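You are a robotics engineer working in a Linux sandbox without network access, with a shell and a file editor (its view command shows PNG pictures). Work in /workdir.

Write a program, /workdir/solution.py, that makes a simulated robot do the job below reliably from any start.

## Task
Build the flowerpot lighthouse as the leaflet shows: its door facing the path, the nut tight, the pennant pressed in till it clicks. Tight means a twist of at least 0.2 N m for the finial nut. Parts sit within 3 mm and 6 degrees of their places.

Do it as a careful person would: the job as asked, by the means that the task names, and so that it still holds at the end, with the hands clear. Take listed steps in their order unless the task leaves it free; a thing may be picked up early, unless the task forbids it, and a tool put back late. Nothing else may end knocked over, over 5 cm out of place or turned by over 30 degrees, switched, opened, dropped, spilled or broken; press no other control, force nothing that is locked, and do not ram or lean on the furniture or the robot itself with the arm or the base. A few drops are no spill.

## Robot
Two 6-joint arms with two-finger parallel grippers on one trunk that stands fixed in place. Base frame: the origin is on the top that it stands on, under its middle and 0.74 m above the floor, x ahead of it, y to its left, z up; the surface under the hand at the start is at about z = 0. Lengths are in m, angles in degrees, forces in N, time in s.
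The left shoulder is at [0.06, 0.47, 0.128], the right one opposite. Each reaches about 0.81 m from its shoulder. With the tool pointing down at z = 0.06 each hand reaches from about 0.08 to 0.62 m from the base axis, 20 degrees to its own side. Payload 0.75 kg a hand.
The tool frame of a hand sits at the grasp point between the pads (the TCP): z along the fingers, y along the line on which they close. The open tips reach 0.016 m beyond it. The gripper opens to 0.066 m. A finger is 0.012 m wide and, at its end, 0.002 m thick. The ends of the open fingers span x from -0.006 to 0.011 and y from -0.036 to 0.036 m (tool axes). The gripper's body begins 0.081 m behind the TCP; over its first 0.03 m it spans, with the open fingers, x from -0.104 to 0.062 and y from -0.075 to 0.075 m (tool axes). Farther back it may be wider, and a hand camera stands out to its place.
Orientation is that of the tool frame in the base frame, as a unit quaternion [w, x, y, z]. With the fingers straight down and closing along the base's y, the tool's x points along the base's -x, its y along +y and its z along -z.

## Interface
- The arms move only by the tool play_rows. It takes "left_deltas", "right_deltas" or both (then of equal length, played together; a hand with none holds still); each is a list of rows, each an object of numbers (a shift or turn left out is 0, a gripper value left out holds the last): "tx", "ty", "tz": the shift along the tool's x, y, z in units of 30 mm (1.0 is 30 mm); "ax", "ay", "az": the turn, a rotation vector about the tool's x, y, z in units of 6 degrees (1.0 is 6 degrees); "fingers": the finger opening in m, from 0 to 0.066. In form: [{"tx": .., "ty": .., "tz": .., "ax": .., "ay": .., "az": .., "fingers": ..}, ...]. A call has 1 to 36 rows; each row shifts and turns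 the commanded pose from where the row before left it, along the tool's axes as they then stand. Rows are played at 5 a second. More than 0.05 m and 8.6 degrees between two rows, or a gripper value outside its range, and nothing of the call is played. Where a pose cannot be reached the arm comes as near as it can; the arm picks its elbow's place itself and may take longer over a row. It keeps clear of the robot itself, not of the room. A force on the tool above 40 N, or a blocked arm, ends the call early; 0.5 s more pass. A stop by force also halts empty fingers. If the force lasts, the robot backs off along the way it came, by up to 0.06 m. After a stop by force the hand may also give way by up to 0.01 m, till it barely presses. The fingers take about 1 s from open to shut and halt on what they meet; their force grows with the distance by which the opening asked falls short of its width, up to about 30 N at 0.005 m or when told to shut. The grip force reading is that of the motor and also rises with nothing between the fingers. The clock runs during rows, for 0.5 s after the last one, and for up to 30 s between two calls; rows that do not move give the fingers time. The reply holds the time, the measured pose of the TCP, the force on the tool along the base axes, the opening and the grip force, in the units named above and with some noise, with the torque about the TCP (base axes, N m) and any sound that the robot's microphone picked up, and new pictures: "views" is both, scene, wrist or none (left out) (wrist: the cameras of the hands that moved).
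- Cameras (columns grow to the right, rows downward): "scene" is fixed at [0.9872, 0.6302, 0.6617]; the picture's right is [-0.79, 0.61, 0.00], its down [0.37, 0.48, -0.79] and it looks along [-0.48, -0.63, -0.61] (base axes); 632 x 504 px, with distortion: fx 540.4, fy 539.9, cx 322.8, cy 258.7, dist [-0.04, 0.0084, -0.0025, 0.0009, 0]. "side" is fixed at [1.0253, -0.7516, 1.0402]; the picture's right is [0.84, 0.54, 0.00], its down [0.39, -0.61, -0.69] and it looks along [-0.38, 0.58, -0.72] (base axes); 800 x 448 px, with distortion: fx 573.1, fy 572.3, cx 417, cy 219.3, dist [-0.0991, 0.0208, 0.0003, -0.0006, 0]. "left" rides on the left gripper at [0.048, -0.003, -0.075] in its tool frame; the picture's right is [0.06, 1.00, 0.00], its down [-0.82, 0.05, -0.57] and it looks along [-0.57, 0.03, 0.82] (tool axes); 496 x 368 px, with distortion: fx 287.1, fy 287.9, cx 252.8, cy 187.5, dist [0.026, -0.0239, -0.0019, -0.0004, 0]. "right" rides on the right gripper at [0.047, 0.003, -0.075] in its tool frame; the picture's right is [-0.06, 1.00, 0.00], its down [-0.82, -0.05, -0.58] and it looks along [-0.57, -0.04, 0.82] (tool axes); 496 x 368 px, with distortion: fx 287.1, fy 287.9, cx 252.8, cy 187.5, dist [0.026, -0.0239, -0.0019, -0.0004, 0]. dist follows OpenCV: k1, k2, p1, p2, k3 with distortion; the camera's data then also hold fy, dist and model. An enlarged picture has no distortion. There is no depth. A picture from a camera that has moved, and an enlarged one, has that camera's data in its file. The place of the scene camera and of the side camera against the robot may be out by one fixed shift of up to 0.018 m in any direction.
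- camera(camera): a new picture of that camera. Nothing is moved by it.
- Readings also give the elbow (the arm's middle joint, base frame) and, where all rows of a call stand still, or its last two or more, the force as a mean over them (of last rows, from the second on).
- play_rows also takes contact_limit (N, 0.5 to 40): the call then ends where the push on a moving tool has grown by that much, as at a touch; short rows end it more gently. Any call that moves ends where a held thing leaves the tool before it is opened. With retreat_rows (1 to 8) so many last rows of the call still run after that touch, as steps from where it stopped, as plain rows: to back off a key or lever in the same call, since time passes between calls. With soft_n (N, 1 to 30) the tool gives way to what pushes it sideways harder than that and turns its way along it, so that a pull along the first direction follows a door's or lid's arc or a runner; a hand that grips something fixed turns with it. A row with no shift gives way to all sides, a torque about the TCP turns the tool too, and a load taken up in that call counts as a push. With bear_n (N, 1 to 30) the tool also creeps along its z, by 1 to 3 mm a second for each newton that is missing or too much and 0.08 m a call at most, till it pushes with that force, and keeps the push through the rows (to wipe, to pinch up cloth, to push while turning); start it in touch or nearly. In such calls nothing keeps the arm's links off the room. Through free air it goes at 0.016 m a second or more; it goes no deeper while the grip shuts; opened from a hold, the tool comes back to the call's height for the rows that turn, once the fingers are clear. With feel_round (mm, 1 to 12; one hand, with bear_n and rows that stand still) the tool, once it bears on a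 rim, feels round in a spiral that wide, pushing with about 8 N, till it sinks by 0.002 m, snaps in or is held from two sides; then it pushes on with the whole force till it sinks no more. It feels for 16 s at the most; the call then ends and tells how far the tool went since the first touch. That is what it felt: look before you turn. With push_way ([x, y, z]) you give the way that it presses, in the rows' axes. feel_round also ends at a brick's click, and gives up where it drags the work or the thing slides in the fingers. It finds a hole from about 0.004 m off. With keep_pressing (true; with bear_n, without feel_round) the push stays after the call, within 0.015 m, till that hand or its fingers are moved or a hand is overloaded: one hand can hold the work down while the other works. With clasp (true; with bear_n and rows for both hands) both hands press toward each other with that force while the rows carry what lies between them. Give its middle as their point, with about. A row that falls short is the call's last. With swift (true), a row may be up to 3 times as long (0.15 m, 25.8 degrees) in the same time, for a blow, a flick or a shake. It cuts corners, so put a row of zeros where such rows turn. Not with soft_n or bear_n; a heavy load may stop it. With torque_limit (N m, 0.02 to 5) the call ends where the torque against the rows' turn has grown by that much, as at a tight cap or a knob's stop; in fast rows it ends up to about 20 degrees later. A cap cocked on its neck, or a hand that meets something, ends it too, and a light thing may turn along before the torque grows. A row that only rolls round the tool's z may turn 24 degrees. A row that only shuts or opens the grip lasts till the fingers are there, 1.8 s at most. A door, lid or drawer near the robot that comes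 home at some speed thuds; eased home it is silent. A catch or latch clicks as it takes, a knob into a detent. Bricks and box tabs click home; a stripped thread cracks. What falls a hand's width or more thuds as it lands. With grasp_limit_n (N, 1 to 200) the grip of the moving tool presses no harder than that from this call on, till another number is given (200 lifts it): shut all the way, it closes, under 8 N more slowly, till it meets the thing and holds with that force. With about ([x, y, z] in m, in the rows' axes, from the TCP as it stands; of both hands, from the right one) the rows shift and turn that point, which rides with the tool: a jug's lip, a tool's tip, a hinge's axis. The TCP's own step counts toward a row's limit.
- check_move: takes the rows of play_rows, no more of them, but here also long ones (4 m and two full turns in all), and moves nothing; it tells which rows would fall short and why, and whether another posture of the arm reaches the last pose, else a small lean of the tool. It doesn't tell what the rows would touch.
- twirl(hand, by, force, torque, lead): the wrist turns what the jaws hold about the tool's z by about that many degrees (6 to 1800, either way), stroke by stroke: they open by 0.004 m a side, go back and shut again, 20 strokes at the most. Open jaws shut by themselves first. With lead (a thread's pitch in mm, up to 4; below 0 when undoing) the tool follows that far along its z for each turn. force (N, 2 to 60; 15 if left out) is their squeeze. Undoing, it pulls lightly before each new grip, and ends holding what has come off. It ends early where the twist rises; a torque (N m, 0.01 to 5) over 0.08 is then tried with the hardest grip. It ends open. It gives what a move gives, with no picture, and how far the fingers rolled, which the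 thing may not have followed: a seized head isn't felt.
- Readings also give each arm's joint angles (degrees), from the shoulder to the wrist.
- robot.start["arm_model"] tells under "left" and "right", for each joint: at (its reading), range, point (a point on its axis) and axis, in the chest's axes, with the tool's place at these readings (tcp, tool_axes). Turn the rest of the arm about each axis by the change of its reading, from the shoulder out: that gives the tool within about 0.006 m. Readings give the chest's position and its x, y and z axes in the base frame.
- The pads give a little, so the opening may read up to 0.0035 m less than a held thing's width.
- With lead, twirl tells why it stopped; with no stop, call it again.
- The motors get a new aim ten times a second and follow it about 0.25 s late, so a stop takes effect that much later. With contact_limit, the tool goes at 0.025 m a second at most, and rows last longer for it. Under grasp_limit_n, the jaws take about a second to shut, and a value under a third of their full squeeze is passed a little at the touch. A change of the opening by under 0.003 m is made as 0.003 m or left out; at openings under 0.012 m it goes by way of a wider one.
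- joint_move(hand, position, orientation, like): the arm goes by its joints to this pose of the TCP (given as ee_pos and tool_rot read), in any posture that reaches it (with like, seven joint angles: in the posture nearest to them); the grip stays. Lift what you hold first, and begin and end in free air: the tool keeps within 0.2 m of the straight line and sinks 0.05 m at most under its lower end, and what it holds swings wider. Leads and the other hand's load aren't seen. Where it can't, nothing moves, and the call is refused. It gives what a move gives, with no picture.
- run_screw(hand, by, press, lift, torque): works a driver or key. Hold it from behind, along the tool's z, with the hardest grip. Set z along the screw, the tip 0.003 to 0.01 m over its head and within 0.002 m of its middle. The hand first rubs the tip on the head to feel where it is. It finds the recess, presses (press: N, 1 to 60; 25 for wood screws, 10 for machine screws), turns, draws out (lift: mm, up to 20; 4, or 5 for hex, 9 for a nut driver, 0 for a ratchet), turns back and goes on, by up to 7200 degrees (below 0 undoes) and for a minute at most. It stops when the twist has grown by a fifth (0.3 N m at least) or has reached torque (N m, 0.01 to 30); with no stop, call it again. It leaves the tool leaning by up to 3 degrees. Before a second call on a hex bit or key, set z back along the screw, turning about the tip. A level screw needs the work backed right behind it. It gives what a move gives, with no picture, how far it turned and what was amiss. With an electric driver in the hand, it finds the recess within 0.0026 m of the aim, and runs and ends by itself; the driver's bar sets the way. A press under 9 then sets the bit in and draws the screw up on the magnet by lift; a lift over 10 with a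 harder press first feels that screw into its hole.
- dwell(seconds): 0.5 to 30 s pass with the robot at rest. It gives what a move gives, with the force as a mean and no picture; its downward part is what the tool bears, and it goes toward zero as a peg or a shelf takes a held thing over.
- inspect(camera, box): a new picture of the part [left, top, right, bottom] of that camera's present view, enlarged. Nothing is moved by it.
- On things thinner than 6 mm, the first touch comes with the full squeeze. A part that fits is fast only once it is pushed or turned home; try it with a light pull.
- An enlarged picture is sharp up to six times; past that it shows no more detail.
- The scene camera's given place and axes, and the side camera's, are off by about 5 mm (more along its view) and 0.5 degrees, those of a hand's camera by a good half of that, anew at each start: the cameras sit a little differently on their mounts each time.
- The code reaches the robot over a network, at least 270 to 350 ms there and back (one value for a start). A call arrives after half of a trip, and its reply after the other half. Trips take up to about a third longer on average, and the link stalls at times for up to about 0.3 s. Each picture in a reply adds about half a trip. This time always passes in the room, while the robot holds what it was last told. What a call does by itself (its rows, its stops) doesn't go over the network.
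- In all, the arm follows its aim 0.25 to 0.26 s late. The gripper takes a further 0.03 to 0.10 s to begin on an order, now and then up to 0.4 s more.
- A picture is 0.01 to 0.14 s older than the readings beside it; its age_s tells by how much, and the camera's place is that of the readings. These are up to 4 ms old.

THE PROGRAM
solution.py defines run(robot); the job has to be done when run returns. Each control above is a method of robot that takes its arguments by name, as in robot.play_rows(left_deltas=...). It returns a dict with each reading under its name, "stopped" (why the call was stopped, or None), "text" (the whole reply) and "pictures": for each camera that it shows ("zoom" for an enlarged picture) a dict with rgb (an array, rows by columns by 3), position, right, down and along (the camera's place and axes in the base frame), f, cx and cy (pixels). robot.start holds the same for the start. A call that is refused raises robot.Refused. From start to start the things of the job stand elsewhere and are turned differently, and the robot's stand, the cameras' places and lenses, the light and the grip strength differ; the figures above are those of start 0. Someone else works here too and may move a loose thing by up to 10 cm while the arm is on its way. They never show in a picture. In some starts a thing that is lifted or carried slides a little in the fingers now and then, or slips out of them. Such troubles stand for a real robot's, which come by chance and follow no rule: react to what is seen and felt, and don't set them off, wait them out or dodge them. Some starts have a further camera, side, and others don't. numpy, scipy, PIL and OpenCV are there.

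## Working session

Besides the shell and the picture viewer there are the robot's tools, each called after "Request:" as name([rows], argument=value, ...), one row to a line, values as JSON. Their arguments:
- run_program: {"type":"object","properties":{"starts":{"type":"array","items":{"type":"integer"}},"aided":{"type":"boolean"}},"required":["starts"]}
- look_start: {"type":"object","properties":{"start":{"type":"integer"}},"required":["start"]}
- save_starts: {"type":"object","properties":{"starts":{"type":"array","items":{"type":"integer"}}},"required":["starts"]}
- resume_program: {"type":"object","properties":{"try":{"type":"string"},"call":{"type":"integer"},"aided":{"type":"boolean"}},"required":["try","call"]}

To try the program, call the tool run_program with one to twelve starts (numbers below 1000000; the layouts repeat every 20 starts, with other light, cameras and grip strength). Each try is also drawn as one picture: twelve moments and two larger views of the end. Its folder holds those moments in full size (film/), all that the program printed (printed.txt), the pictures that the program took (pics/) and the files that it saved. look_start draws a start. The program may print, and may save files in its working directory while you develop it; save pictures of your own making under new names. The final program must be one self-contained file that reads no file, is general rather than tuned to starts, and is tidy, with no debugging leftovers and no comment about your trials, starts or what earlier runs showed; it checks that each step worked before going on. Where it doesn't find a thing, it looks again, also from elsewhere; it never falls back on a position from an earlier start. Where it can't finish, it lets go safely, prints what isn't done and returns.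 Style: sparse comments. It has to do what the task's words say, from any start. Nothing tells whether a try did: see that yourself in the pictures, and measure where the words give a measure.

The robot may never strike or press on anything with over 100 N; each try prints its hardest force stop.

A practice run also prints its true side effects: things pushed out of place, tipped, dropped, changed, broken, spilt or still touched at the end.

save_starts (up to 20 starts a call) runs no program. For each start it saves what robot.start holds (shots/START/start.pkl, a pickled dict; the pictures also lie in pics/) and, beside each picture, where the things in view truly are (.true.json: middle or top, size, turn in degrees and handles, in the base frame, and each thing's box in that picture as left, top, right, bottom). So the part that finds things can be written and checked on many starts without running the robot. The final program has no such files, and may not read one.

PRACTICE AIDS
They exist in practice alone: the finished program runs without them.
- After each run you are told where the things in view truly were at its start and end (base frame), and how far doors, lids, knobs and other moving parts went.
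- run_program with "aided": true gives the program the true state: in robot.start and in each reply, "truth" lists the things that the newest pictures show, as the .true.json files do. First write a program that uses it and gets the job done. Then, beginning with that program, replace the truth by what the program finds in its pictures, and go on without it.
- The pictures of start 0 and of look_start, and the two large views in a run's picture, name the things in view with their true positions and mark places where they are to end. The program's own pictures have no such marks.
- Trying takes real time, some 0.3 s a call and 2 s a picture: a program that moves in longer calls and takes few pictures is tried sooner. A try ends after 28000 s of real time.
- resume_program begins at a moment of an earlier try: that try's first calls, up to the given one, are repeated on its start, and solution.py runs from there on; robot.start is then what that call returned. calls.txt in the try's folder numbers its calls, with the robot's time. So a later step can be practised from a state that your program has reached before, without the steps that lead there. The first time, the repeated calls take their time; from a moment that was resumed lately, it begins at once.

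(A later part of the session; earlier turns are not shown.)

```bash
cd /workdir && cat src/h_job.py
```

```text
# ---------------------------------------------------------------- the job

ON_TABLE = np.r_[0.7 * MM, 0.7 * MM, 0.2 * MM, 0.05 * DEG, 0.05 * DEG, 0.3 * DEG]
ON_THREAD = np.r_[0.4 * MM, 0.4 * MM, 0.7 * MM, 0.1 * DEG, 0.1 * DEG, 0.1 * DEG]
PITCH, HARDEST = 1.25 * MM, 200
FORCES = {"base": HARDEST, "nut": 20, "pennant": HARDEST}


class Builder(Survey):
    """Puts the parts together in the leaflet's order."""

    def __init__(self, robot):
        super().__init__(robot)
        self.steps, self.done, self.plan = {}, [], None

    @property
    def todo(self):
        return [(step, part) for part, step in self.steps.items() if part not in self.done]

    def build(self):
        self.persist(self.survey)
        for step in STEPS:
            self.steps[next(t for t in self.things + self.lost if t.name == step.name and t not in self.steps)] = step
        CHECK(self, "surveyed")  # DEV
        self.finish()

    def finish(self):
        for _ in range(2 * len(STEPS)):
            if not self.todo:
                self.persist(self.inspect)
                if not self.todo:
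                    return
            self.persist(self.mount, *self.todo[0])
            CHECK(self, self.done[-1].name)  # DEV

    def persist(self, job, *arguments):
        for attempt in range(7):
            try:
                if attempt:
                    self.recover()
                return job(*arguments)
            except (Trouble, ValueError) as trouble:
                print(trouble)
                say("TROUBLE", trouble, traceback.extract_tb(trouble.__traceback__)[1:][-4:] and [f.name for f in traceback.extract_tb(trouble.__traceback__)])  # DEV
        raise Trouble("giving up")

    def inspect(self):
        for arm in self.arms:
            self.park(arm)
        self.review(self.base.middle)

    def find(self, thing):
        super().find(thing)
        if thing in self.done and thing in self.things and self.seated(thing):
            thing.ride(self.base)
        elif thing in self.done:
            self.done.remove(thing)

    def mount(self, step, part):
        self.review(self.base.middle)
        if part in self.things and not self.seated(part):
            self.review(part.middle)
        for thing in [t for t in self.lost if t is part or t.name == "base"]:
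            self.find(thing)
            if thing in self.lost:
                raise Trouble(f"the {thing.name} is nowhere to be seen")
        for _ in range(4):
            if not self.seated(part):
                if not any(norm(t.local[:2, 3]) < 0.02 for t in self.things if t.parent is self.base):
                    self.arrange_base()
                self.move(step, part)
        if not self.seated(part):
            raise Trouble(f"the {part.name} does not reach its seat")
        part.ride(self.base)
        if last_touch := {"large": self.face_path, "nut": self.tighten, "pennant": self.press_home}.get(part.name):
            last_touch(part)
        self.done.append(part)
        say("DONE", part.name, self.offset(part) / MM, tilt_of(part.local) / DEG, yaw_of(part.local) / DEG)  # DEV

    def offset(self, part):
        """Where a part's mouth is, from where it will be when the part is seated."""
        step = self.steps[part]
        return carry(inv(self.base.pose) @ part.pose, UP * step.mouth) - step.seat - UP * step.mouth

    def seated(self, part):
        off, at = self.offset(part), inv(self.base.pose) @ part.pose
        if part.name in ("nut", "pennant"):
            return norm(off[:2]) < 3 * MM and abs(off[2]) < 0.01 and tilt_of(at) < 10 * DEG
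        askew = part.name == "hut" and abs(np.sin(yaw_of(at))) > 0.08
        return norm(off[:2]) < 2 * MM and abs(off[2]) < 2 * MM and tilt_of(at) < 4.5 * DEG and not askew

    def guesses(self, thing):
        if thing not in self.done + [part for _, part in self.todo[:1]]:
            return [thing.pose]
        step, spin = self.steps[thing], rz(yaw_of(inv(self.base.pose) @ thing.pose) * (thing.name != "hut"))
        return [thing.pose] + [self.base.pose @ pose(spin, step.seat + UP * z) for z in np.arange(0, step.depth, 7 * MM)]

    # ------------------------------------------------------------ taking and leaving

    def approach(self, arm, part, grasp, turn):
        self.make_way(arm)
        self.travel(arm, arm.solve(backed(grasp.at(part.pose, turn))), grasp.opening(turn))
        arm.anchor()
        loose = {thing: 2 * ON_TABLE if thing is self.base else spread(1.5, 2) for thing in part.lineage()[::-1]}
        views = self.observe(arm, part.middle, loose, max(part.shape.size * 0.8, 0.06))
        goal = grasp.at(part.pose, turn)
        if part.name == "large":
            find_door(part, views, self.things)
        near = shifted(backed(goal, 0.014), UP * 2 * MM)
        arm.slide(near)
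        arm.settle(near, 2 * MM, 3 * MM, 2 * DEG)
        arm.slide(goal)
        arm.settle(goal, 1.2 * MM, 1.5 * MM, 2 * DEG, tries=5)
        say("   at grasp", gap(goal, arm.hand.pose) / spread(1, 1), arm.force)  # DEV

    def seize(self, arm, part, grasp, turn, force):
        arm.grip(0, force)
        say("   shut", arm.opening / MM, grasp.span(turn) / MM, arm.force, PX[0].last[arm.name + "_gripper_force"])  # DEV
        if not -4.5 * MM < arm.opening - grasp.span(turn) < 6 * MM:
            arm.grip(grasp.opening(turn))
            raise Trouble(f"the {part.name} is not between the fingers")
        if part.name == "hut":
            part.pose = part.pose @ pose(rz(skew(turn)))
        if part.lineage()[-1] is not self.base:
            held = inv(arm.hand.pose) @ part.pose
            part.pose = arm.hand.pose @ shifted(held, -carry(held, UP * grasp.height) * [0, 1, 0])
        part.ride(arm.hand)
        arm.held = part

    def pick(self, part, plan):
        arm, self.plan = plan.arm, plan
        say("PLAN", part.name, arm.name, round(plan.cost, 1), "lean", round(plan.grasp.lean / DEG), plan.grasp.flip, plan.grasp.height / MM, round(plan.turn / DEG), round(plan.end_turn / DEG), plan.end.at[:3, 3] / MM)  # DEV
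        part.pose = plan.start.at
        self.approach(arm, part, plan.grasp, plan.turn)
        self.seize(arm, part, plan.grasp, plan.turn, FORCES.get(part.name, 15))

    def let_go(self, arm):
        """Eases the grip, so that the part finds its own rest, then opens the fingers and draws them back."""
        for opening in arm.opening + np.array([5, 14]) * MM:
            arm.play([arm.aim] * 4, opening)
        if arm.held:
            arm.held.ride(None)
        arm.held = None
        arm.slide(backed(arm.hand.pose))

    def move(self, step, part):
        """Takes a part to its seat, or to a station on the way there."""
        if part.name == "large":
            find_door(part, self.watch(part.middle, 0.06), self.things)
        elif part.name in DISCS:
            find_top(part, self.watch(part.middle, 0.045), self.things)
        seat = seat_place(self.things, part, self.base.pose, step)
        if not (plan := plan_part(self.arms, self.things, part, seat)):
            self.observe(self.peer(part.middle, UP), part.middle, {part: spread(4, 6)})
            raise Trouble(f"no hand can take the {part.name}")
        arm = plan.arm
        self.pick(part, plan)
        arm.slide(shifted(arm.hand.pose, UP * plan.start.rise))
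        if plan.end is seat:
            self.insert(arm, part, plan.grasp.at(seat.at, plan.end_turn))
        else:
            self.set_down(arm, plan.end.at, plan.grasp.at(plan.end.at, plan.end_turn))
        self.let_go(arm)
        if plan.end is seat:
            sinks = part.name not in ("nut", "pennant")
            part.pose = shifted(part.pose, -self.base.pose[:3, :3] @ (self.offset(part) * [1, 1, sinks]))
        self.observe(arm, part.middle, {part: spread(1.5, 2.5), self.base: ON_TABLE}, 0.07)
        say("   left at", self.offset(part) / MM, tilt_of(part.pose) / DEG)  # DEV

    def set_down(self, arm, at, hand):
        """Rests what is held at a pose; the hand's planned pose tells how it is turned."""
        part = arm.held
        self.travel(arm, arm.solve(shifted(hand, UP * 0.04)))
        with contextlib.suppress(Trouble):
            self.observe(arm, part.middle - UP * 0.015, {part: spread(1.5, 3)}, 0.07)
        held = hand @ part.local
        goal = pose(swing(held[:3, 2], at[:3, 2]) @ held[:3, :3], at[:3, 3]) @ inv(part.local)
        if (q := arm.solve(goal)) is None or self.obstacles(arm).clearance(arm, q, arm.opening) < -MM:
            goal = shifted(hand, UP * max(at[2, 3] - held[2, 3], 0))
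        arm.slide(shifted(goal, UP * 7 * MM))
        arm.settle(shifted(goal, UP * 6 * MM), 2 * MM, 2.5 * MM, 1 * DEG)
        arm.lower(goal)

    def insert(self, arm, part, hand):
        """Brings what is held over its seat, lines it up by eye and lets it down."""
        step, base = self.steps[part], self.base
        arrival, self.link.heard = inv(base.pose) @ hand, ""
        sightline = unit(carry(inv(base.pose), self.cameras["scene"].middle) * [1, 1, 0])
        aims = [sightline * k * 2.2 * MM for k in (0, 0, 1, -1, 0, 2, -2, 1, -1, 0, 0)]

        def raised(height):
            spin = yaw_of(arrival @ part.local)
            right = np.round(spin / np.pi) * np.pi if part.name == "hut" else 0
            if part.name in ("hut", "large", "pennant") and abs(spin - right) < 12 * DEG:
                spin = right
            return base.pose @ pose(rz(spin), step.seat + aims[0] + UP * height) @ inv(part.local)

        def look(sigma):
            point = carry(base.pose, step.seat + UP * (self.offset(part)[2] + part.shape.middle[2] / 2))
            self.observe(arm, point, {part: sigma, base: ON_TABLE})
            say("   seen", (self.offset(part) - UP * step.depth) / MM, tilt_of(part.pose) / DEG, arm.force)  # DEV

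        self.travel(arm, arm.solve(raised(step.depth + step.mouth + 0.02)))
        look(spread(1.5, 3))
        if (q := arm.solve(raised(0))) is None or self.obstacles(arm).clearance(arm, q, arm.opening) < -2 * MM:
            raise Trouble(f"the {part.name} sits badly in the fingers")
        for _ in range(len(aims)):
            if self.offset(part)[2] > step.depth + 10 * MM:
                arm.slide(raised(step.depth + 6 * MM))
            arm.settle(raised(step.depth + 4 * MM), 0.5 * MM, 2 * MM, 1.2 * DEG, carry(part.pose, UP * step.mouth))
            look(spread(0.5, 1))
            if norm((self.offset(part) - aims[0])[:2]) > 1 * MM:
                continue
            arm.slide(raised(step.depth - 10 * MM), 4 * MM, learn=0)
            if part.name == "pennant":
                self.wriggle(arm, raised(MM))
            look(spread(1, 2))
            if self.offset(part)[2] < step.depth - step.caught:
                break
            arm.slide(shifted(arm.hand.pose, UP * (5 * MM + np.clip(step.depth - self.offset(part)[2], 0, 0.01))))
            aims.pop(0)
        else:
            raise Trouble(f"the {part.name} does not go in")
        if part.name == "nut":
            self.start_thread(arm, part)
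        elif step.depth > 0.02:
            arm.slide(raised(5 * MM), learn=0)
            arm.lower(raised(0))
        say("   seat", self.offset(part) / MM, arm.force)  # DEV

    def wriggle(self, arm, M):
        """Twists what is held to and fro, without force, till it slides on into its socket."""
        axis, reached = arm.held.pose[:3, 3], 0
        for angle in np.array([8, -8, 8, -8, 0]) * DEG:
            angle *= self.offset(arm.held)[2] > 4 * MM
            if angle != reached:
                arm.swivel(turned_about(M, rz(reached), axis), axis, angle - reached, learn=0)
            reached = angle
            say("   wriggle", angle / DEG, self.offset(arm.held) / MM, arm.force)  # DEV
            if not angle:
                return

    def arrange_base(self):
        """Carries the base, by its bare rod, to where both hands reach it well."""
        base = self.base
        for _ in range(3):
            if not (plan := plan_base(self.arms, self.things, base, [t for t in self.todo if t[1] in self.things])):
                return
            arm, bias = plan.arm, plan.arm.bias
            self.pick(base, plan)
            way = [at @ inv(base.local) for at in base_way(base.pose, plan.end.at)]
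            lifted = shifted(arm.hand.pose, UP * BASE_LIFT)
            arm.bear(UP * 6)
            arm.slide(lifted, 4 * MM)
            arm.settle(lifted, 4 * MM, 3 * MM, 2 * DEG)
            say("   lifted", gap(lifted, arm.hand.pose) / spread(1, 1), arm.force)  # DEV
            arm.follow(list(itertools.accumulate(way, lambda q, M: arm.chain.refine(M, q), initial=arm.q))[1:])
            arm.lower(plan.end.at @ inv(base.local))
            arm.bear(np.zeros(3))
            arm.bias = bias
            self.let_go(arm)
            self.sight_base(arm)
            say("   base", gap(plan.end.at, base.pose) / spread(1, 1))  # DEV

    def sight_base(self, arm):
        base = self.base
        base.pose = pose(rz(yaw_of(base.pose)), base.pose[:3, 3] * [1, 1, 0])
        self.observe(arm, base.middle, {base: spread(3, 2) * FLAT}, 0.14)

    # ------------------------------------------------------------ turning and pressing

    def stroke(self, part):
        """Turns a part on the rod, by one stroke, toward the way that the leaflet shows."""
        arm, grasp, turn, most = plan_stroke(self.arms, grasps(part.name), self.things, part, -yaw_of(part.local))
        self.approach(arm, part, grasp, turn)
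        M, axis, angle = arm.hand.pose, part.pose[:3, 3], np.clip(-yaw_of(part.local), *sorted((0, most)))
        say("STROKE", part.name, arm.name, round(grasp.lean / DEG), grasp.flip, round(most / DEG), round(angle / DEG, 1))  # DEV
        self.seize(arm, part, grasp, turn, 15)
        arm.swivel(M, axis, angle)
        arm.settle(turned_about(M, rz(angle), axis), 1.5 * MM, 3 * MM, 0.8 * DEG, tries=3)
        self.let_go(arm)
        self.sight_base(arm)
        part.pose = pose(rz(yaw_of(part.pose)), carry(self.base.pose, self.steps[part].seat))
        views = self.observe(arm, part.middle, {part: spread(1, 3)}, part.shape.size + 0.015)
        part.ride(self.base)
        return views

    def face_path(self, pot):
        views = self.watch(pot.middle, 0.06)
        for _ in range(10):
            if not find_door(pot, views, self.things):
                arm = self.peer(carry(pot.pose, DOOR_MIDLINE[3]), -pot.pose[:3, 1])
                views = views + self.observe(arm, pot.middle, {self.base: ON_TABLE, pot: spread(0.5, 0.5)})
                views = [view.frozen() for view in views]
            elif abs(yaw_of(pot.local)) > 2.5 * DEG:
                views = self.stroke(pot)
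            else:
                return
        raise Trouble("the door does not face the path")

    def start_thread(self, arm, nut):
        """Gives the nut its first stroke while it is still held."""
        _, grasp, turn, angle = plan_stroke([arm], [self.plan.grasp], self.things, nut, -np.pi)
        M, axis = arm.hand.pose, nut.pose[:3, 3]
        back = wrap(turn - yaw_of(inv(nut.local) @ inv(grasp.hand)))
        arm.swivel(M, axis, back, MM, learn=0)
        arm.swivel(turned_about(M, rz(back), axis), axis, angle, 3 * MM, learn=0)
        say("   first stroke", round(back / DEG), round(angle / DEG))  # DEV

    def wind(self, arm, nut, M, angle):
        """One stroke on the nut; tells whether it forced the pads apart or took the base along."""
        axis, stood = nut.pose[:3, 3], self.base.pose
        stops = angle * (np.arange(1, 6) / 5 if self.offset(nut)[2] < 1.2 * MM else np.ones(1))
        arm.grip(0, HARDEST)
        reached, narrowest, tight = 0, arm.opening, False
        openings = [arm.opening]  # DEV
        if not 20 * MM < arm.opening < 29 * MM:
            raise Trouble("the nut is not between the fingers")
        for stop in stops:
            arm.swivel(turned_about(M, rz(reached), axis), axis, stop - reached, learn=0)
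            reached, narrowest = stop, min(narrowest, arm.opening)
            openings.append(arm.opening)  # DEV
            if len(stops) > 1:
                self.observe(arm, self.base.middle, {self.base: ON_TABLE * [2, 2, 1, 1, 1, 10]}, 0.14)
                tight = arm.opening > narrowest + 0.6 * MM or gap(stood, self.base.pose)[5] < -5 * DEG
                if tight or arm.opening < 22 * MM:
                    break
        say("   wind", self.offset(nut) / MM, np.array(openings) / MM, gap(stood, self.base.pose) / spread(1, 1), tight, arm.force, arm.moment * 100, TRUE("nut"), TRUE("base"))  # DEV
        arm.grip(0.039)
        arm.swivel(turned_about(M, rz(reached), nut.pose[:3, 3]), nut.pose[:3, 3], -reached)
        return tight

    def tighten(self, nut):
        nut.local = pose(p=UP * nut.local[2, 3])
        arm, grasp, turn, angle = plan_stroke(self.arms, grasps("nut"), self.things, nut, -np.pi)
        say("WIND", arm.name, round(grasp.lean / DEG), grasp.flip, grasp.height / MM, round(angle / DEG))  # DEV
        heading, start, refusals = yaw_of(nut.pose) + turn, self.offset(nut)[2], 0
        self.approach(arm, nut, grasp, turn)
        for strokes in itertools.count(1):
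            nut.local = pose(p=UP * nut.local[2, 3])
            M = grasp.at(pose(p=nut.pose[:3, 3]), heading)
            arm.settle(M, 0.8 * MM, 2 * MM, 3 * DEG, tries=3)
            refusals += self.wind(arm, nut, M, angle)
            if refusals == 2:
                self.let_go(arm)
                return self.sight_base(arm)
            self.observe(arm, nut.middle - UP * 0.02, {self.base: 2 * ON_TABLE, nut: ON_THREAD})
            if strokes * -angle / (2 * np.pi) * PITCH > start - self.offset(nut)[2] + 3 * MM:
                raise Trouble("the nut does not get tighter")

    @property
    def clicked(self):
        return "snap" in self.link.heard or "click" in self.link.heard

    def push(self, arm, most=32):
        """Presses down ever harder, till a click, a slip or that force."""
        start, rest = arm.hand.pose, arm.force[2]
        for force in np.arange(3, most + 12, 2):
            arm.bear(-UP * force)
            slip = gap(start, arm.hand.pose)
            say("   push", force, slip / spread(1, 1), arm.force, self.link.heard)  # DEV
            if self.clicked or arm.force[2] - rest > most or norm(slip[:2]) > 4 * MM or slip[2] < -14 * MM:
                break
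        arm.bear(np.zeros(3))

    def press_home(self, pennant):
        views = self.watch(pennant.middle, 0.04)
        for _ in range(7):
            find_flag(pennant, views, self.things)
            if self.clicked or abs(yaw_of(pennant.local)) < 3.5 * DEG:
                break
            views = self.stroke(pennant)
        if self.clicked:
            return
        CHECK(self, "flag")  # DEV
        arm, heading = plan_press(self.arms, pennant)
        self.make_way(arm)
        self.travel(arm, arm.solve(pressing(pennant, heading, 0.03)), 0)
        for height in (8 * MM, 3 * MM):
            self.observe(arm, pennant.middle, {self.base: ON_TABLE, pennant: spread(1, 1)})
            arm.slide(pressing(pennant, heading, height))
            arm.settle(pressing(pennant, heading, height), 0.6 * MM, 2 * MM)
        arm.lower(pressing(pennant, heading, 0))
        self.push(arm)
        arm.slide(shifted(arm.hand.pose, UP * 0.03))
        if not self.clicked:
            raise Trouble("the pennant has not clicked")

    # ------------------------------------------------------------ after trouble

    def give_back(self, arm):
        """Leaves what is held on the rod, on the table or where it came from."""
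        part, plan = arm.held, self.plan
        arm.grip(0)
        if arm.opening < 3 * MM:
            arm.held = None
            self.lose(part)
            arm.slide(shifted(arm.hand.pose, UP * np.clip(0.12 - arm.hand.pose[2, 3], 0.01, 0.06)))
            return
        if part is self.base:
            arm.lower(shifted(arm.hand.pose, -UP * part.pose[2, 3]))
        elif norm(self.offset(part)[:2]) > 4 * MM or self.offset(part)[2] > self.steps[part].depth - MM:
            arm.slide(shifted(arm.hand.pose, UP * 0.02))
            place, turn = plan_return(self.things, part, plan)
            self.set_down(arm, place.at, plan.grasp.at(place.at, turn))
        self.let_go(arm)

    def recover(self):
        """Gets both hands empty and clear."""
        for arm in self.arms:
            arm.bear(np.zeros(3))
            if arm.held:
                self.give_back(arm)
            elif self.obstacles(arm).clearance(arm, arm.q, arm.opening) < 8 * MM:
                self.let_go(arm)
        for arm in self.arms:
            self.park(arm)


def run(robot):
    builder = Builder(robot)
    try:
        builder.build()
    except Trouble:
        with contextlib.suppress(Trouble, ValueError):
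            builder.recover()
    if missing := [step.name for step, _ in builder.todo] if builder.steps else PARTS:
        print("Not done:", ", ".join(missing))
```

```bash
cd /workdir && cat src/f_survey.py && cat dev/harness.py dev/full.py
```

```text
# ---------------------------------------------------------------- finding everything

TABLE, BEHIND = ((0.2, 0.78), (-0.6, 0.55)), ((0.1, 0.4), (-0.3, 0.3))
PARTS = ("large", "medium", "small", "saucer", "roof", "hut", "tree", "bead", "nut", "pennant", "spacer", "spacer",
         "tube")


def around(point, radius):
    return tuple((max(x - radius, low), min(x + radius, high)) for x, (low, high) in zip(point, TABLE))


class Survey(Room):
    """Finds the things, and by them the true places of the cameras and the errors of the arms."""

    def survey(self):
        self.things, self.lost = [], []
        views = [self.panorama(name).frozen() for name in self.cameras]
        bases = [self.best("base", [view], TABLE)[1] for view in views]
        for view, base in zip(views, bases):
            view.camera.pose = shifted(view.camera.pose, np.mean([b.middle for b in bases], 0) - base.middle)
        for name in ("base", "board", "board", "leaflet", "rack", *PARTS):
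            score, thing = self.best(name, views, BEHIND if name == "leaflet" else TABLE)
            self.things.append(thing)
            if name in PARTS and score < SURE:
                self.lost.append(self.things.pop())
            if name in ("board", "rack", PARTS[-1]):
                self.adjust(views)
            if name in ("hut", PARTS[-1]):
                self.things = [t for t in self.things if t.name != "clutter"] + self.clutter(views)
        SURVEYED(self, views)  # DEV
        for arm in self.arms:
            self.park(arm)
        looks = {arm: self.learn(arm) for arm in self.arms}
        near = [view for arm in self.arms for _, view in looks[arm]]
        for thing in self.named(*PARTS):
            if quality(thing, near, self.things) < SURE:
                self.reconsider(thing, views, near)
        self.adjust(views + near)
        for arm in self.arms:
            doubts = [fit(self.landmarks, [view], {view.camera: spread(8, 3)}, self.things, (3, 2))[view.camera]
                      for _, view in looks[arm]]
            arm.sightings = [(q, view.camera.pose, doubt) for (q, view), doubt in zip(looks[arm], doubts)]
            arm.calibrate()
        SURVEYED(self, views + near)  # DEV

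    def reconsider(self, thing, views, near):
        """Searches again for a thing that the hands' near views do not bear out; with one fixed view, everywhere."""
        self.things.remove(thing)
        rivals = [thing] + [t for _, t in search(thing.name, views + near, around(thing.middle, 0.02), self.things)]
        if len(views) == 1 and all(quality(t, near, self.things) < SURE for t in rivals):
            rivals = [t for _, t in search(thing.name, views + near, TABLE, self.things)
                      if min(quality(t, seen, self.things) for seen in (views, near)) > SURE - 0.04] or rivals
        say("   again", thing.name, [(np.round(t.middle, 2).tolist(), round(quality(t, views, self.things), 2), round(quality(t, near, self.things), 2)) for t in [thing] + rivals[:2]])  # DEV
        thing.pose = max(rivals, key=lambda t: quality(t, views + near, self.things)).pose
        self.things.append(thing)

    def best(self, name, views, area):
        found = search(name, views, area, self.things)
        say("   search", name, np.round([f[0] for f in found], 2).tolist())  # DEV
        return found[0] if found else (0, Frame(np.eye(4), SHAPES[name], name))

    def adjust(self, views):
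        """Fits the cameras and all things to each other."""
        means = {self.cameras[name]: camera_pose(lens) for name, lens in self.lenses.items()}
        things = [t for t in self.things if t.name not in ("leaflet", "clutter")]
        for reaches in ((8, 6, 4, 3), (4, 3, 2)):
            free = {thing: spread(15, 5) * (FLAT / [1, 1, 2, 1, 1, 1] if lay_flat(thing, things) else 1)
                    for thing in things}
            fit(things, views, free | {view.camera: spread(10, 0.5 if view.camera in means else 2) for view in views},
                self.things, reaches, means)

    def clutter(self, views):
        """Heaps on the table that are no part of the job."""
        spots = grid((0.2, 0.64), (-0.45, 0.7), 0.01, 0.015)
        seen = np.array([view.unhidden(spots - UP * 0.014, self.things) & view.unhidden(spots, self.things)
                         for view in views])
        bare = np.array([sum(view.read(4, LAYER[paint], *view.project(spots).T) for paint in ("table", "white", "blue"))
                         for view in views]) > 0.85
        heap = (seen.any(0) & ~(seen & bare).any(0)).astype(np.uint8).reshape(len(np.unique(spots[:, 0])), -1)
        count, labels = cv2.connectedComponents(cv2.morphologyEx(heap, cv2.MORPH_OPEN, np.ones((5, 5))))
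        heaps = [spots[labels.ravel() == k] * [1, 1, 0] / MM for k in range(1, count)]
        return [Frame(np.eye(4), Shape(Block([*p, *p + 35 * UP], "cloth"), clear=True), "clutter") for p in heaps]

    def review(self, point, radius=0.14):
        """Checks the things round a point against fresh pictures, and looks for those that have moved."""
        views = self.watch(point, radius)
        fit(self.family(self.base), views, {self.base: spread(1, 2) * FLAT}, self.things)
        for thing in self.named("base", *PARTS):
            if thing in self.things and (not thing.parent or thing.name in ("tree", "hut", "pennant")):
                edges, count = match([thing], views, self.things)
                colour = tint(thing, views, self.things)
                REVIEWED(self, thing, views, edges, colour, count)  # DEV
                strict = thing is self.doubted or thing is self.base and count > 150
                if count > 30 and (edges < (0.55 if strict else 0.4) or colour < 0.33):
                    self.find(thing)

    def outlooks(self, point, size):
        """Pictures and the areas to search in them, ever wider."""
        yield self.watch(point, size + 0.03), around(point, 0.015)
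        yield self.watch(point * [1, 1, 0], 0.15), around(point, 0.13)
        for arm in self.arms:
            self.park(arm)
        views = [self.panorama(name).frozen() for name in self.cameras]
        yield views, TABLE
        for arm in sorted(self.arms, key=lambda a: a.reach(pose(p=point))):
            for q in self.postures(arm)[::7]:
                self.travel(arm, q, margin=0.04)
                if view := self.recognise(arm, spread(3, 1)):
                    yield [*views, view], TABLE
            self.park(arm)

    def guesses(self, thing):
        return [thing.pose]

    def lose(self, thing):
        family = self.family(thing)
        self.things, self.lost = [t for t in self.things if t not in family], self.lost + family
        thing.ride(None)

    def find(self, thing):
        """Looks for a thing, with all that rides on it, till it is found; else it counts as lost."""
        self.lose(thing)
        self.doubted = None
        family, guesses = [t for t in self.lost if thing in t.lineage()], self.guesses(thing)
        for views, area in self.outlooks(thing.middle, thing.shape.size):
            poses, found = [t.pose for _, t in search(thing.name, views, area, self.things)[:3]], []
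            poses += [at @ pose(rz(np.pi)) for at in poses if thing is self.base]
            for at, favour in [(at, 0.06) for at in guesses] + [(at, 0) for at in guesses + poses]:
                thing.pose = at
                if not favour:
                    locate(thing, family, views, spread(1.5, 2.5), self.things, 1)
                    if lay_flat(thing, self.things):
                        fit(family, views, {thing: spread(5, 3) * FLAT}, self.things)
                found.append((quality(thing, views, self.things + family) + favour, thing.pose))
            score, thing.pose = max(found, key=lambda f: f[0])
            FOUND(self, thing, guesses[0], score, views)  # DEV
            if score > SURE:
                mistaken = [t for t in self.named("clutter") if t.distance(thing.middle * [[1, 1, 0.5]])[0] < 0]
                self.things = [t for t in self.things if t not in mistaken] + family
                self.lost = [t for t in self.lost if t not in family]
                return
            thing.pose = guesses[0]

    def peer(self, point, normal):
        """Brings a hand's camera to look squarely at a spot on a surface; gives that arm."""
        options = []
        for arm, heading, lean, distance in itertools.product(self.arms, TURNS, (10, 25, 40), (0.17, 0.22)):
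            M = leaning(np.zeros(3), heading, lean * DEG)
            eye = M @ arm.mount
            if (facing := -eye[:3, 2] @ normal) > 0.3:
                q = arm.chain.solve(shifted(M, point - carry(eye, UP * distance)))
                options.append((strain(q) / 10 - facing + distance, arm, q))
        for cost, arm, q in sorted(options, key=lambda o: o[0]):
            if cost < 1 and self.obstacles(arm, other_arm=False).clearance(arm, q, WIDE, None, 0.02) > 0.015:
                self.make_way(arm)
                self.travel(arm, q, WIDE)
                return arm
        raise Trouble("no camera can look there")

    def postures(self, arm):
        """Postures in free air from which the arm's camera sees much."""
        postures = []
        for _ in range(60):
            bearing = arm.sign * RNG.uniform(10, 45) * DEG
            point = arm.shoulder * [1, 1, 0] + rz(bearing) @ [RNG.uniform(0.3, 0.48), 0, RNG.uniform(0.17, 0.3)]
            q = arm.solve(leaning(point, bearing + RNG.uniform(-0.6, 0.6), RNG.uniform(0, 30) * DEG))
            if q is not None and self.obstacles(arm).clearance(arm, q, WIDE, None, 0.06) > 0.05:
                seen = carry(inv(arm.chain.tool(q) @ arm.mount), np.array([t.middle for t in self.landmarks]))
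                postures.append((np.sum(norm(seen[:, :2] / [0.75, 0.55], axis=1) < seen[:, 2]), q))
        return [q for _, q in sorted(postures, key=lambda p: -p[0])[:20]]

    def learn(self, arm):
        """Finds the errors of an arm from what its camera sees in a few postures; gives those postures and views."""
        postures, looks = self.postures(arm), []
        while postures and len(looks) < 4:
            q = postures.pop(int(np.argmax([min([norm(q - k) for k, _ in looks], default=0) for q in postures])))
            self.travel(arm, q, WIDE, 0.04)
            if view := self.recognise(arm, spread(10, 3) / (1 + len(looks) / 2)):
                arm.find_fingers()
                looks.append((arm.sightings[-1][0], view))
        if len(looks) < 4:
            raise Trouble(f"the {arm.name} camera does not recognise the table")
        self.park(arm)
        return looks

    def recognise(self, arm, sigma):
        view = arm.view()
        score = locate(arm.hand, self.landmarks, [view], sigma, self.things, 4, 0.6)
        LOG(self, "learn", arm, [view], self.landmarks, score, gap(arm.chain.tool(arm.q), arm.hand.local))  # DEV
        if score > 0.45:
            doubt = fit(self.landmarks, [view], {arm.hand: spread(8, 3)}, self.things, (3, 2))[arm.hand]
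            view.frozen()
            arm.sighted(doubt)
            return view


# ================================================================ DEV harness
import pickle,time,os,sys,traceback,glob
np.set_printoptions(precision=1,suppress=True,linewidth=200,legacy="1.25")
NAMES={'lighthouse base':'base','large tower pot':'large','medium tower pot':'medium','small tower pot':'small','wooden spacer':'spacer','gallery saucer':'saucer','lamp bead':'bead','lantern tube':'tube','lantern roof':'roof','toy hut':'hut','toy tree':'tree','finial nut':'nut','blue pennant':'pennant','ware board':'board','leaflet':'leaflet'}
class Proxy:
    def __init__(s,r,n=0): s.r,s.n,s.start,s.clock,s.truth,s.last=r,n,r.start,0,{},None; s.take(r.start)
    def take(s,rep):
        s.clock=rep.get('clock',s.clock); s.last=rep if 'left_moment' in rep else s.last
        if rep.get('truth'): s.truth=rep['truth']
    def __getattr__(s,k):
        f=getattr(s.r,k)
        if k=='Refused': return f
        def g(**kw):
            rep=f(**kw); s.n+=1; s.take(rep)
            snd=[l for l in rep.get('text','').split('\n') if not l.startswith(('clock','left_','right_','chest','left joints','right joints','truth')) and k not in('camera','inspect')]
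            if snd or rep.get('stopped'): say('   !!',[l[:200] for l in snd][:3],rep.get('stopped'))
            return rep
        return g
PX=[None]; LOGF=[None]; NPIC=[0]
def say(*a):
    if LOGF[0] is None: LOGF[0]=open('log.txt','a')
    p=PX[0]; print('[%d %.0fs]'%((p.n,p.clock) if p else (0,0)),*a,file=LOGF[0],flush=True)
def dev_overlay(view,things,others=(),size=None):
    im=view.rgb[:,:,::-1].copy(); g=np.clip(110/im.mean(),1,2.2); im=(255*(im/255.)**(1/g**0.8)).astype(np.uint8)
    for t in things:
        p,n=view.outline(t,[*things,*others],120)
        for u in view.project(p): cv2.circle(im,tuple(int(x*16) for x in u),14,(0,255,0) if t.name!='finger' else (255,0,255),-1,cv2.LINE_AA,4)
    return cv2.resize(im,None,fx=400/im.shape[0],fy=400/im.shape[0],interpolation=cv2.INTER_AREA)
def dev_save(tag,views,things,others=()):
    os.makedirs('dbg',exist_ok=True); im=np.hstack([dev_overlay(v,things,others) for v in views]); NPIC[0]+=1
    name='%04d_%s'%(PX[0].n if PX[0] else NPIC[0],tag); cv2.putText(im,name,(4,16),0,0.55,(0,255,255),1,cv2.LINE_AA); cv2.imwrite('dbg/'+name+'.jpg',im)
def LOG(room,tag,arm,views,things,score,d):
    sc={t.name:round(float(s),2) for t,s in score.items()} if isinstance(score,dict) else round(float(score),2)
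    say('  ',tag,arm.name if arm else '',sc,'moved',d/spread(1,1))
    dev_save(tag,views,list(dict.fromkeys([*things,*(room.named('base') if room else []),*(arm.fingers.values() if arm else [])])),room.things if room else ())
def JOINTS(arm,aim,way,goal,learn):
    with open('joints.txt','a') as f: print(arm.sign,learn,int(arm.held is not None),*np.r_[aim,way,goal,arm.q,arm.aim,arm.force,arm.moment,arm.push].round(6),file=f)
class Pk(pickle.Pickler):
    def persistent_id(s,o):
        if isinstance(o,Proxy): return ('robot',)
        if isinstance(o,type) and globals().get(o.__name__) is o and o.__module__==Proxy.__module__: return ('class',o.__name__)
        if isinstance(o,Place): return ('none',)
        if isinstance(o,Shape):
            for k,v in SHAPES.items():
                if v is o: return ('SHAPES',k)
            for k,v in LINKS.items():
                if v is o: return ('LINKS',k)
            for k,v in FINGERS.items():
                if v is o: return ('FINGERS',k)
            if o is PALM: return ('class','PALM')
class Up(pickle.Unpickler):
    def persistent_load(s,p): return None if p[0]=='none' else PX[0] if p[0]=='robot' else globals()[p[1]] if p[0]=='class' else globals()[p[0]][p[1]]
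def CHECK(state,label):
    with open('ck_%04d_%s.pkl'%(PX[0].n,label),'wb') as f: Pk(f,2).dump(state)
    say('== checkpoint',label)
def RESTORE(path):
    PX[0].n=int(os.path.basename(path)[3:7]); B=Up(open(path,'rb')).load(); B.__dict__.setdefault('doubted',None)
    return B
def true_things(T):
    out=[]
    for t in T:
        if t['name'] in NAMES and 'size' in t and not any(norm(np.array(t['centre'])-o.t['centre'])<1e-6 for o in out) and abs(t['centre'][1])<0.6:
            n=NAMES[t['name']]; s=SHAPES[n]; R=rz(t['yaw']*DEG); c=np.array(t['centre'],float)-UP*0.0005
            f=Frame(pose(R,c-R@s.middle),s,n); f.t=t; out.append(f)
    return out
def aided_survey(room):
    T=list(PX[0].start['truth'])
    for a in room.arms: room.travel(a,a.solve(leaning(a.shoulder*[1,1,0]+[0.27,0,0.3],0,10*DEG)),WIDE)
    wide=[]
    for p in((0.52,-0.28,0.02),(0.52,0,0.08),(0.52,0.27,0.02)):
        for n in room.cameras: wide.append(room.zoom(n,np.array(p),0.2)); T+=PX[0].truth
    th=room.things=true_things(T)
    big=room.named('base','board'); up=[t for t in th if t.t['tilt']==0 and t.name not in('tube','board','base','leaflet')]
    m0={c:c.pose for c in room.cameras.values()}|{t:t.pose for t in th}
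    for c in room.cameras.values(): say('cam',locate(c,big+up,[v for v in wide if v.camera is c],spread(10,0.4),rounds=3,enough=0.6))
    fr={c:spread(15,0.6) for c in room.cameras.values()}|{t:np.r_[[1*MM]*2,.3*MM,1e-4,1e-4,1*DEG] for t in big+up}
    fit(big+up,wide,fr,means=m0); fit(big+up,wide,fr,means=m0)
    for t in th:
        if t.t['tilt']>0:
            views=room.watch(np.array(t.t['centre']),0.05); best=None; cen=np.array(t.t['centre'])
            for a in np.arange(0,360,30)*DEG:
              for sp in ((0,) if t.name not in('pennant',) else (90,-90)):
                R=rot(np.array([np.cos(a),np.sin(a),0])*t.t['tilt']*DEG)@rz(t.t['yaw']*DEG if t.name!='pennant' else a+(sp+90)*DEG)
                t.pose=pose(R,cen-R@t.shape.middle); hunt(t,[t],views,spread(2,8),th,200); fit([t],views,{t:spread(2,8)},th); s=match([t],views,th)[0]
                if best is None or s>best[0]: best=s,t.pose
            t.pose=best[1]
    say('things',[(t.name,round(match([t],wide,th)[0],2)) for t in th]); dev_save('survey',wide[:3],th); dev_save('survey2',wide[3:],th)
def TRUE(name):
    T=[t for t in PX[0].truth if NAMES.get(t['name'])==name and 'size' in t]
    return [(np.array(t['centre'])*1000,t['yaw'],t['tilt']) for t in T]
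def REVIEWED(room,thing,views,edges,colour,count):
    with open('review.txt','a') as f: print(PX[0].n,thing.name,round(edges,2),round(colour,2),count,file=f)
    if count>30 and (edges<(0.55 if thing is room.doubted or thing is room.base and count>150 else 0.4) or colour<0.33): say('   ALARM',thing.name,round(edges,2),round(colour,2),count); dev_save('alarm',views,[thing],room.things)
def FOUND(room,thing,was,score,views):
    say('   find',thing.name,round(score,2),thing.middle/MM,round(tilt_of(thing.pose)/DEG),'was',carry(was,thing.shape.middle)/MM,TRUE(thing.name)); dev_save('find',views,[t for t in room.lost if thing in t.lineage()],room.things)
real_run=run
def run(robot):
    PX[0]=Proxy(robot); t0=time.process_time()
    try: dev_main(PX[0])
    except Exception: say(traceback.format_exc()); print(traceback.format_exc()[-600:])
    print('cpu',time.process_time()-t0)
def SURVEYED(room,views):
    say('surveyed',[(t.name,round(quality(t,views,room.things),2),round(tilt_of(t.pose)/DEG)) for t in room.things],'lost',[t.name for t in room.lost])
    if PX[0] and len(views)<3:
        os.makedirs('dbg',exist_ok=True)
        for k,v in enumerate(views):
            im=v.rgb[:,:,::-1].copy()
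            for t in room.things:
                for u in v.project(v.outline(t,room.things)[0]): cv2.circle(im,tuple(int(x) for x in u),1,(0,255,0),-1)
            cv2.imwrite('dbg/%04d_survey%d.jpg'%(PX[0].n,k),im)
LIMIT=dict(picks=5,troubles=5)
def limited():
    picks=collections.Counter(); pick,recover=Builder.pick,Builder.recover
    def p(s,part,plan):
        picks[part]+=1
        if picks[part]>LIMIT['picks']: raise RuntimeError('dev limit: picks')
        pick(s,part,plan)
    def r(s):
        picks['t']+=1
        if picks['t']>LIMIT['troubles']: raise RuntimeError('dev limit: troubles')
        recover(s)
    Builder.pick,Builder.recover=p,r
def dev_main(robot): limited(); real_run(robot)
```

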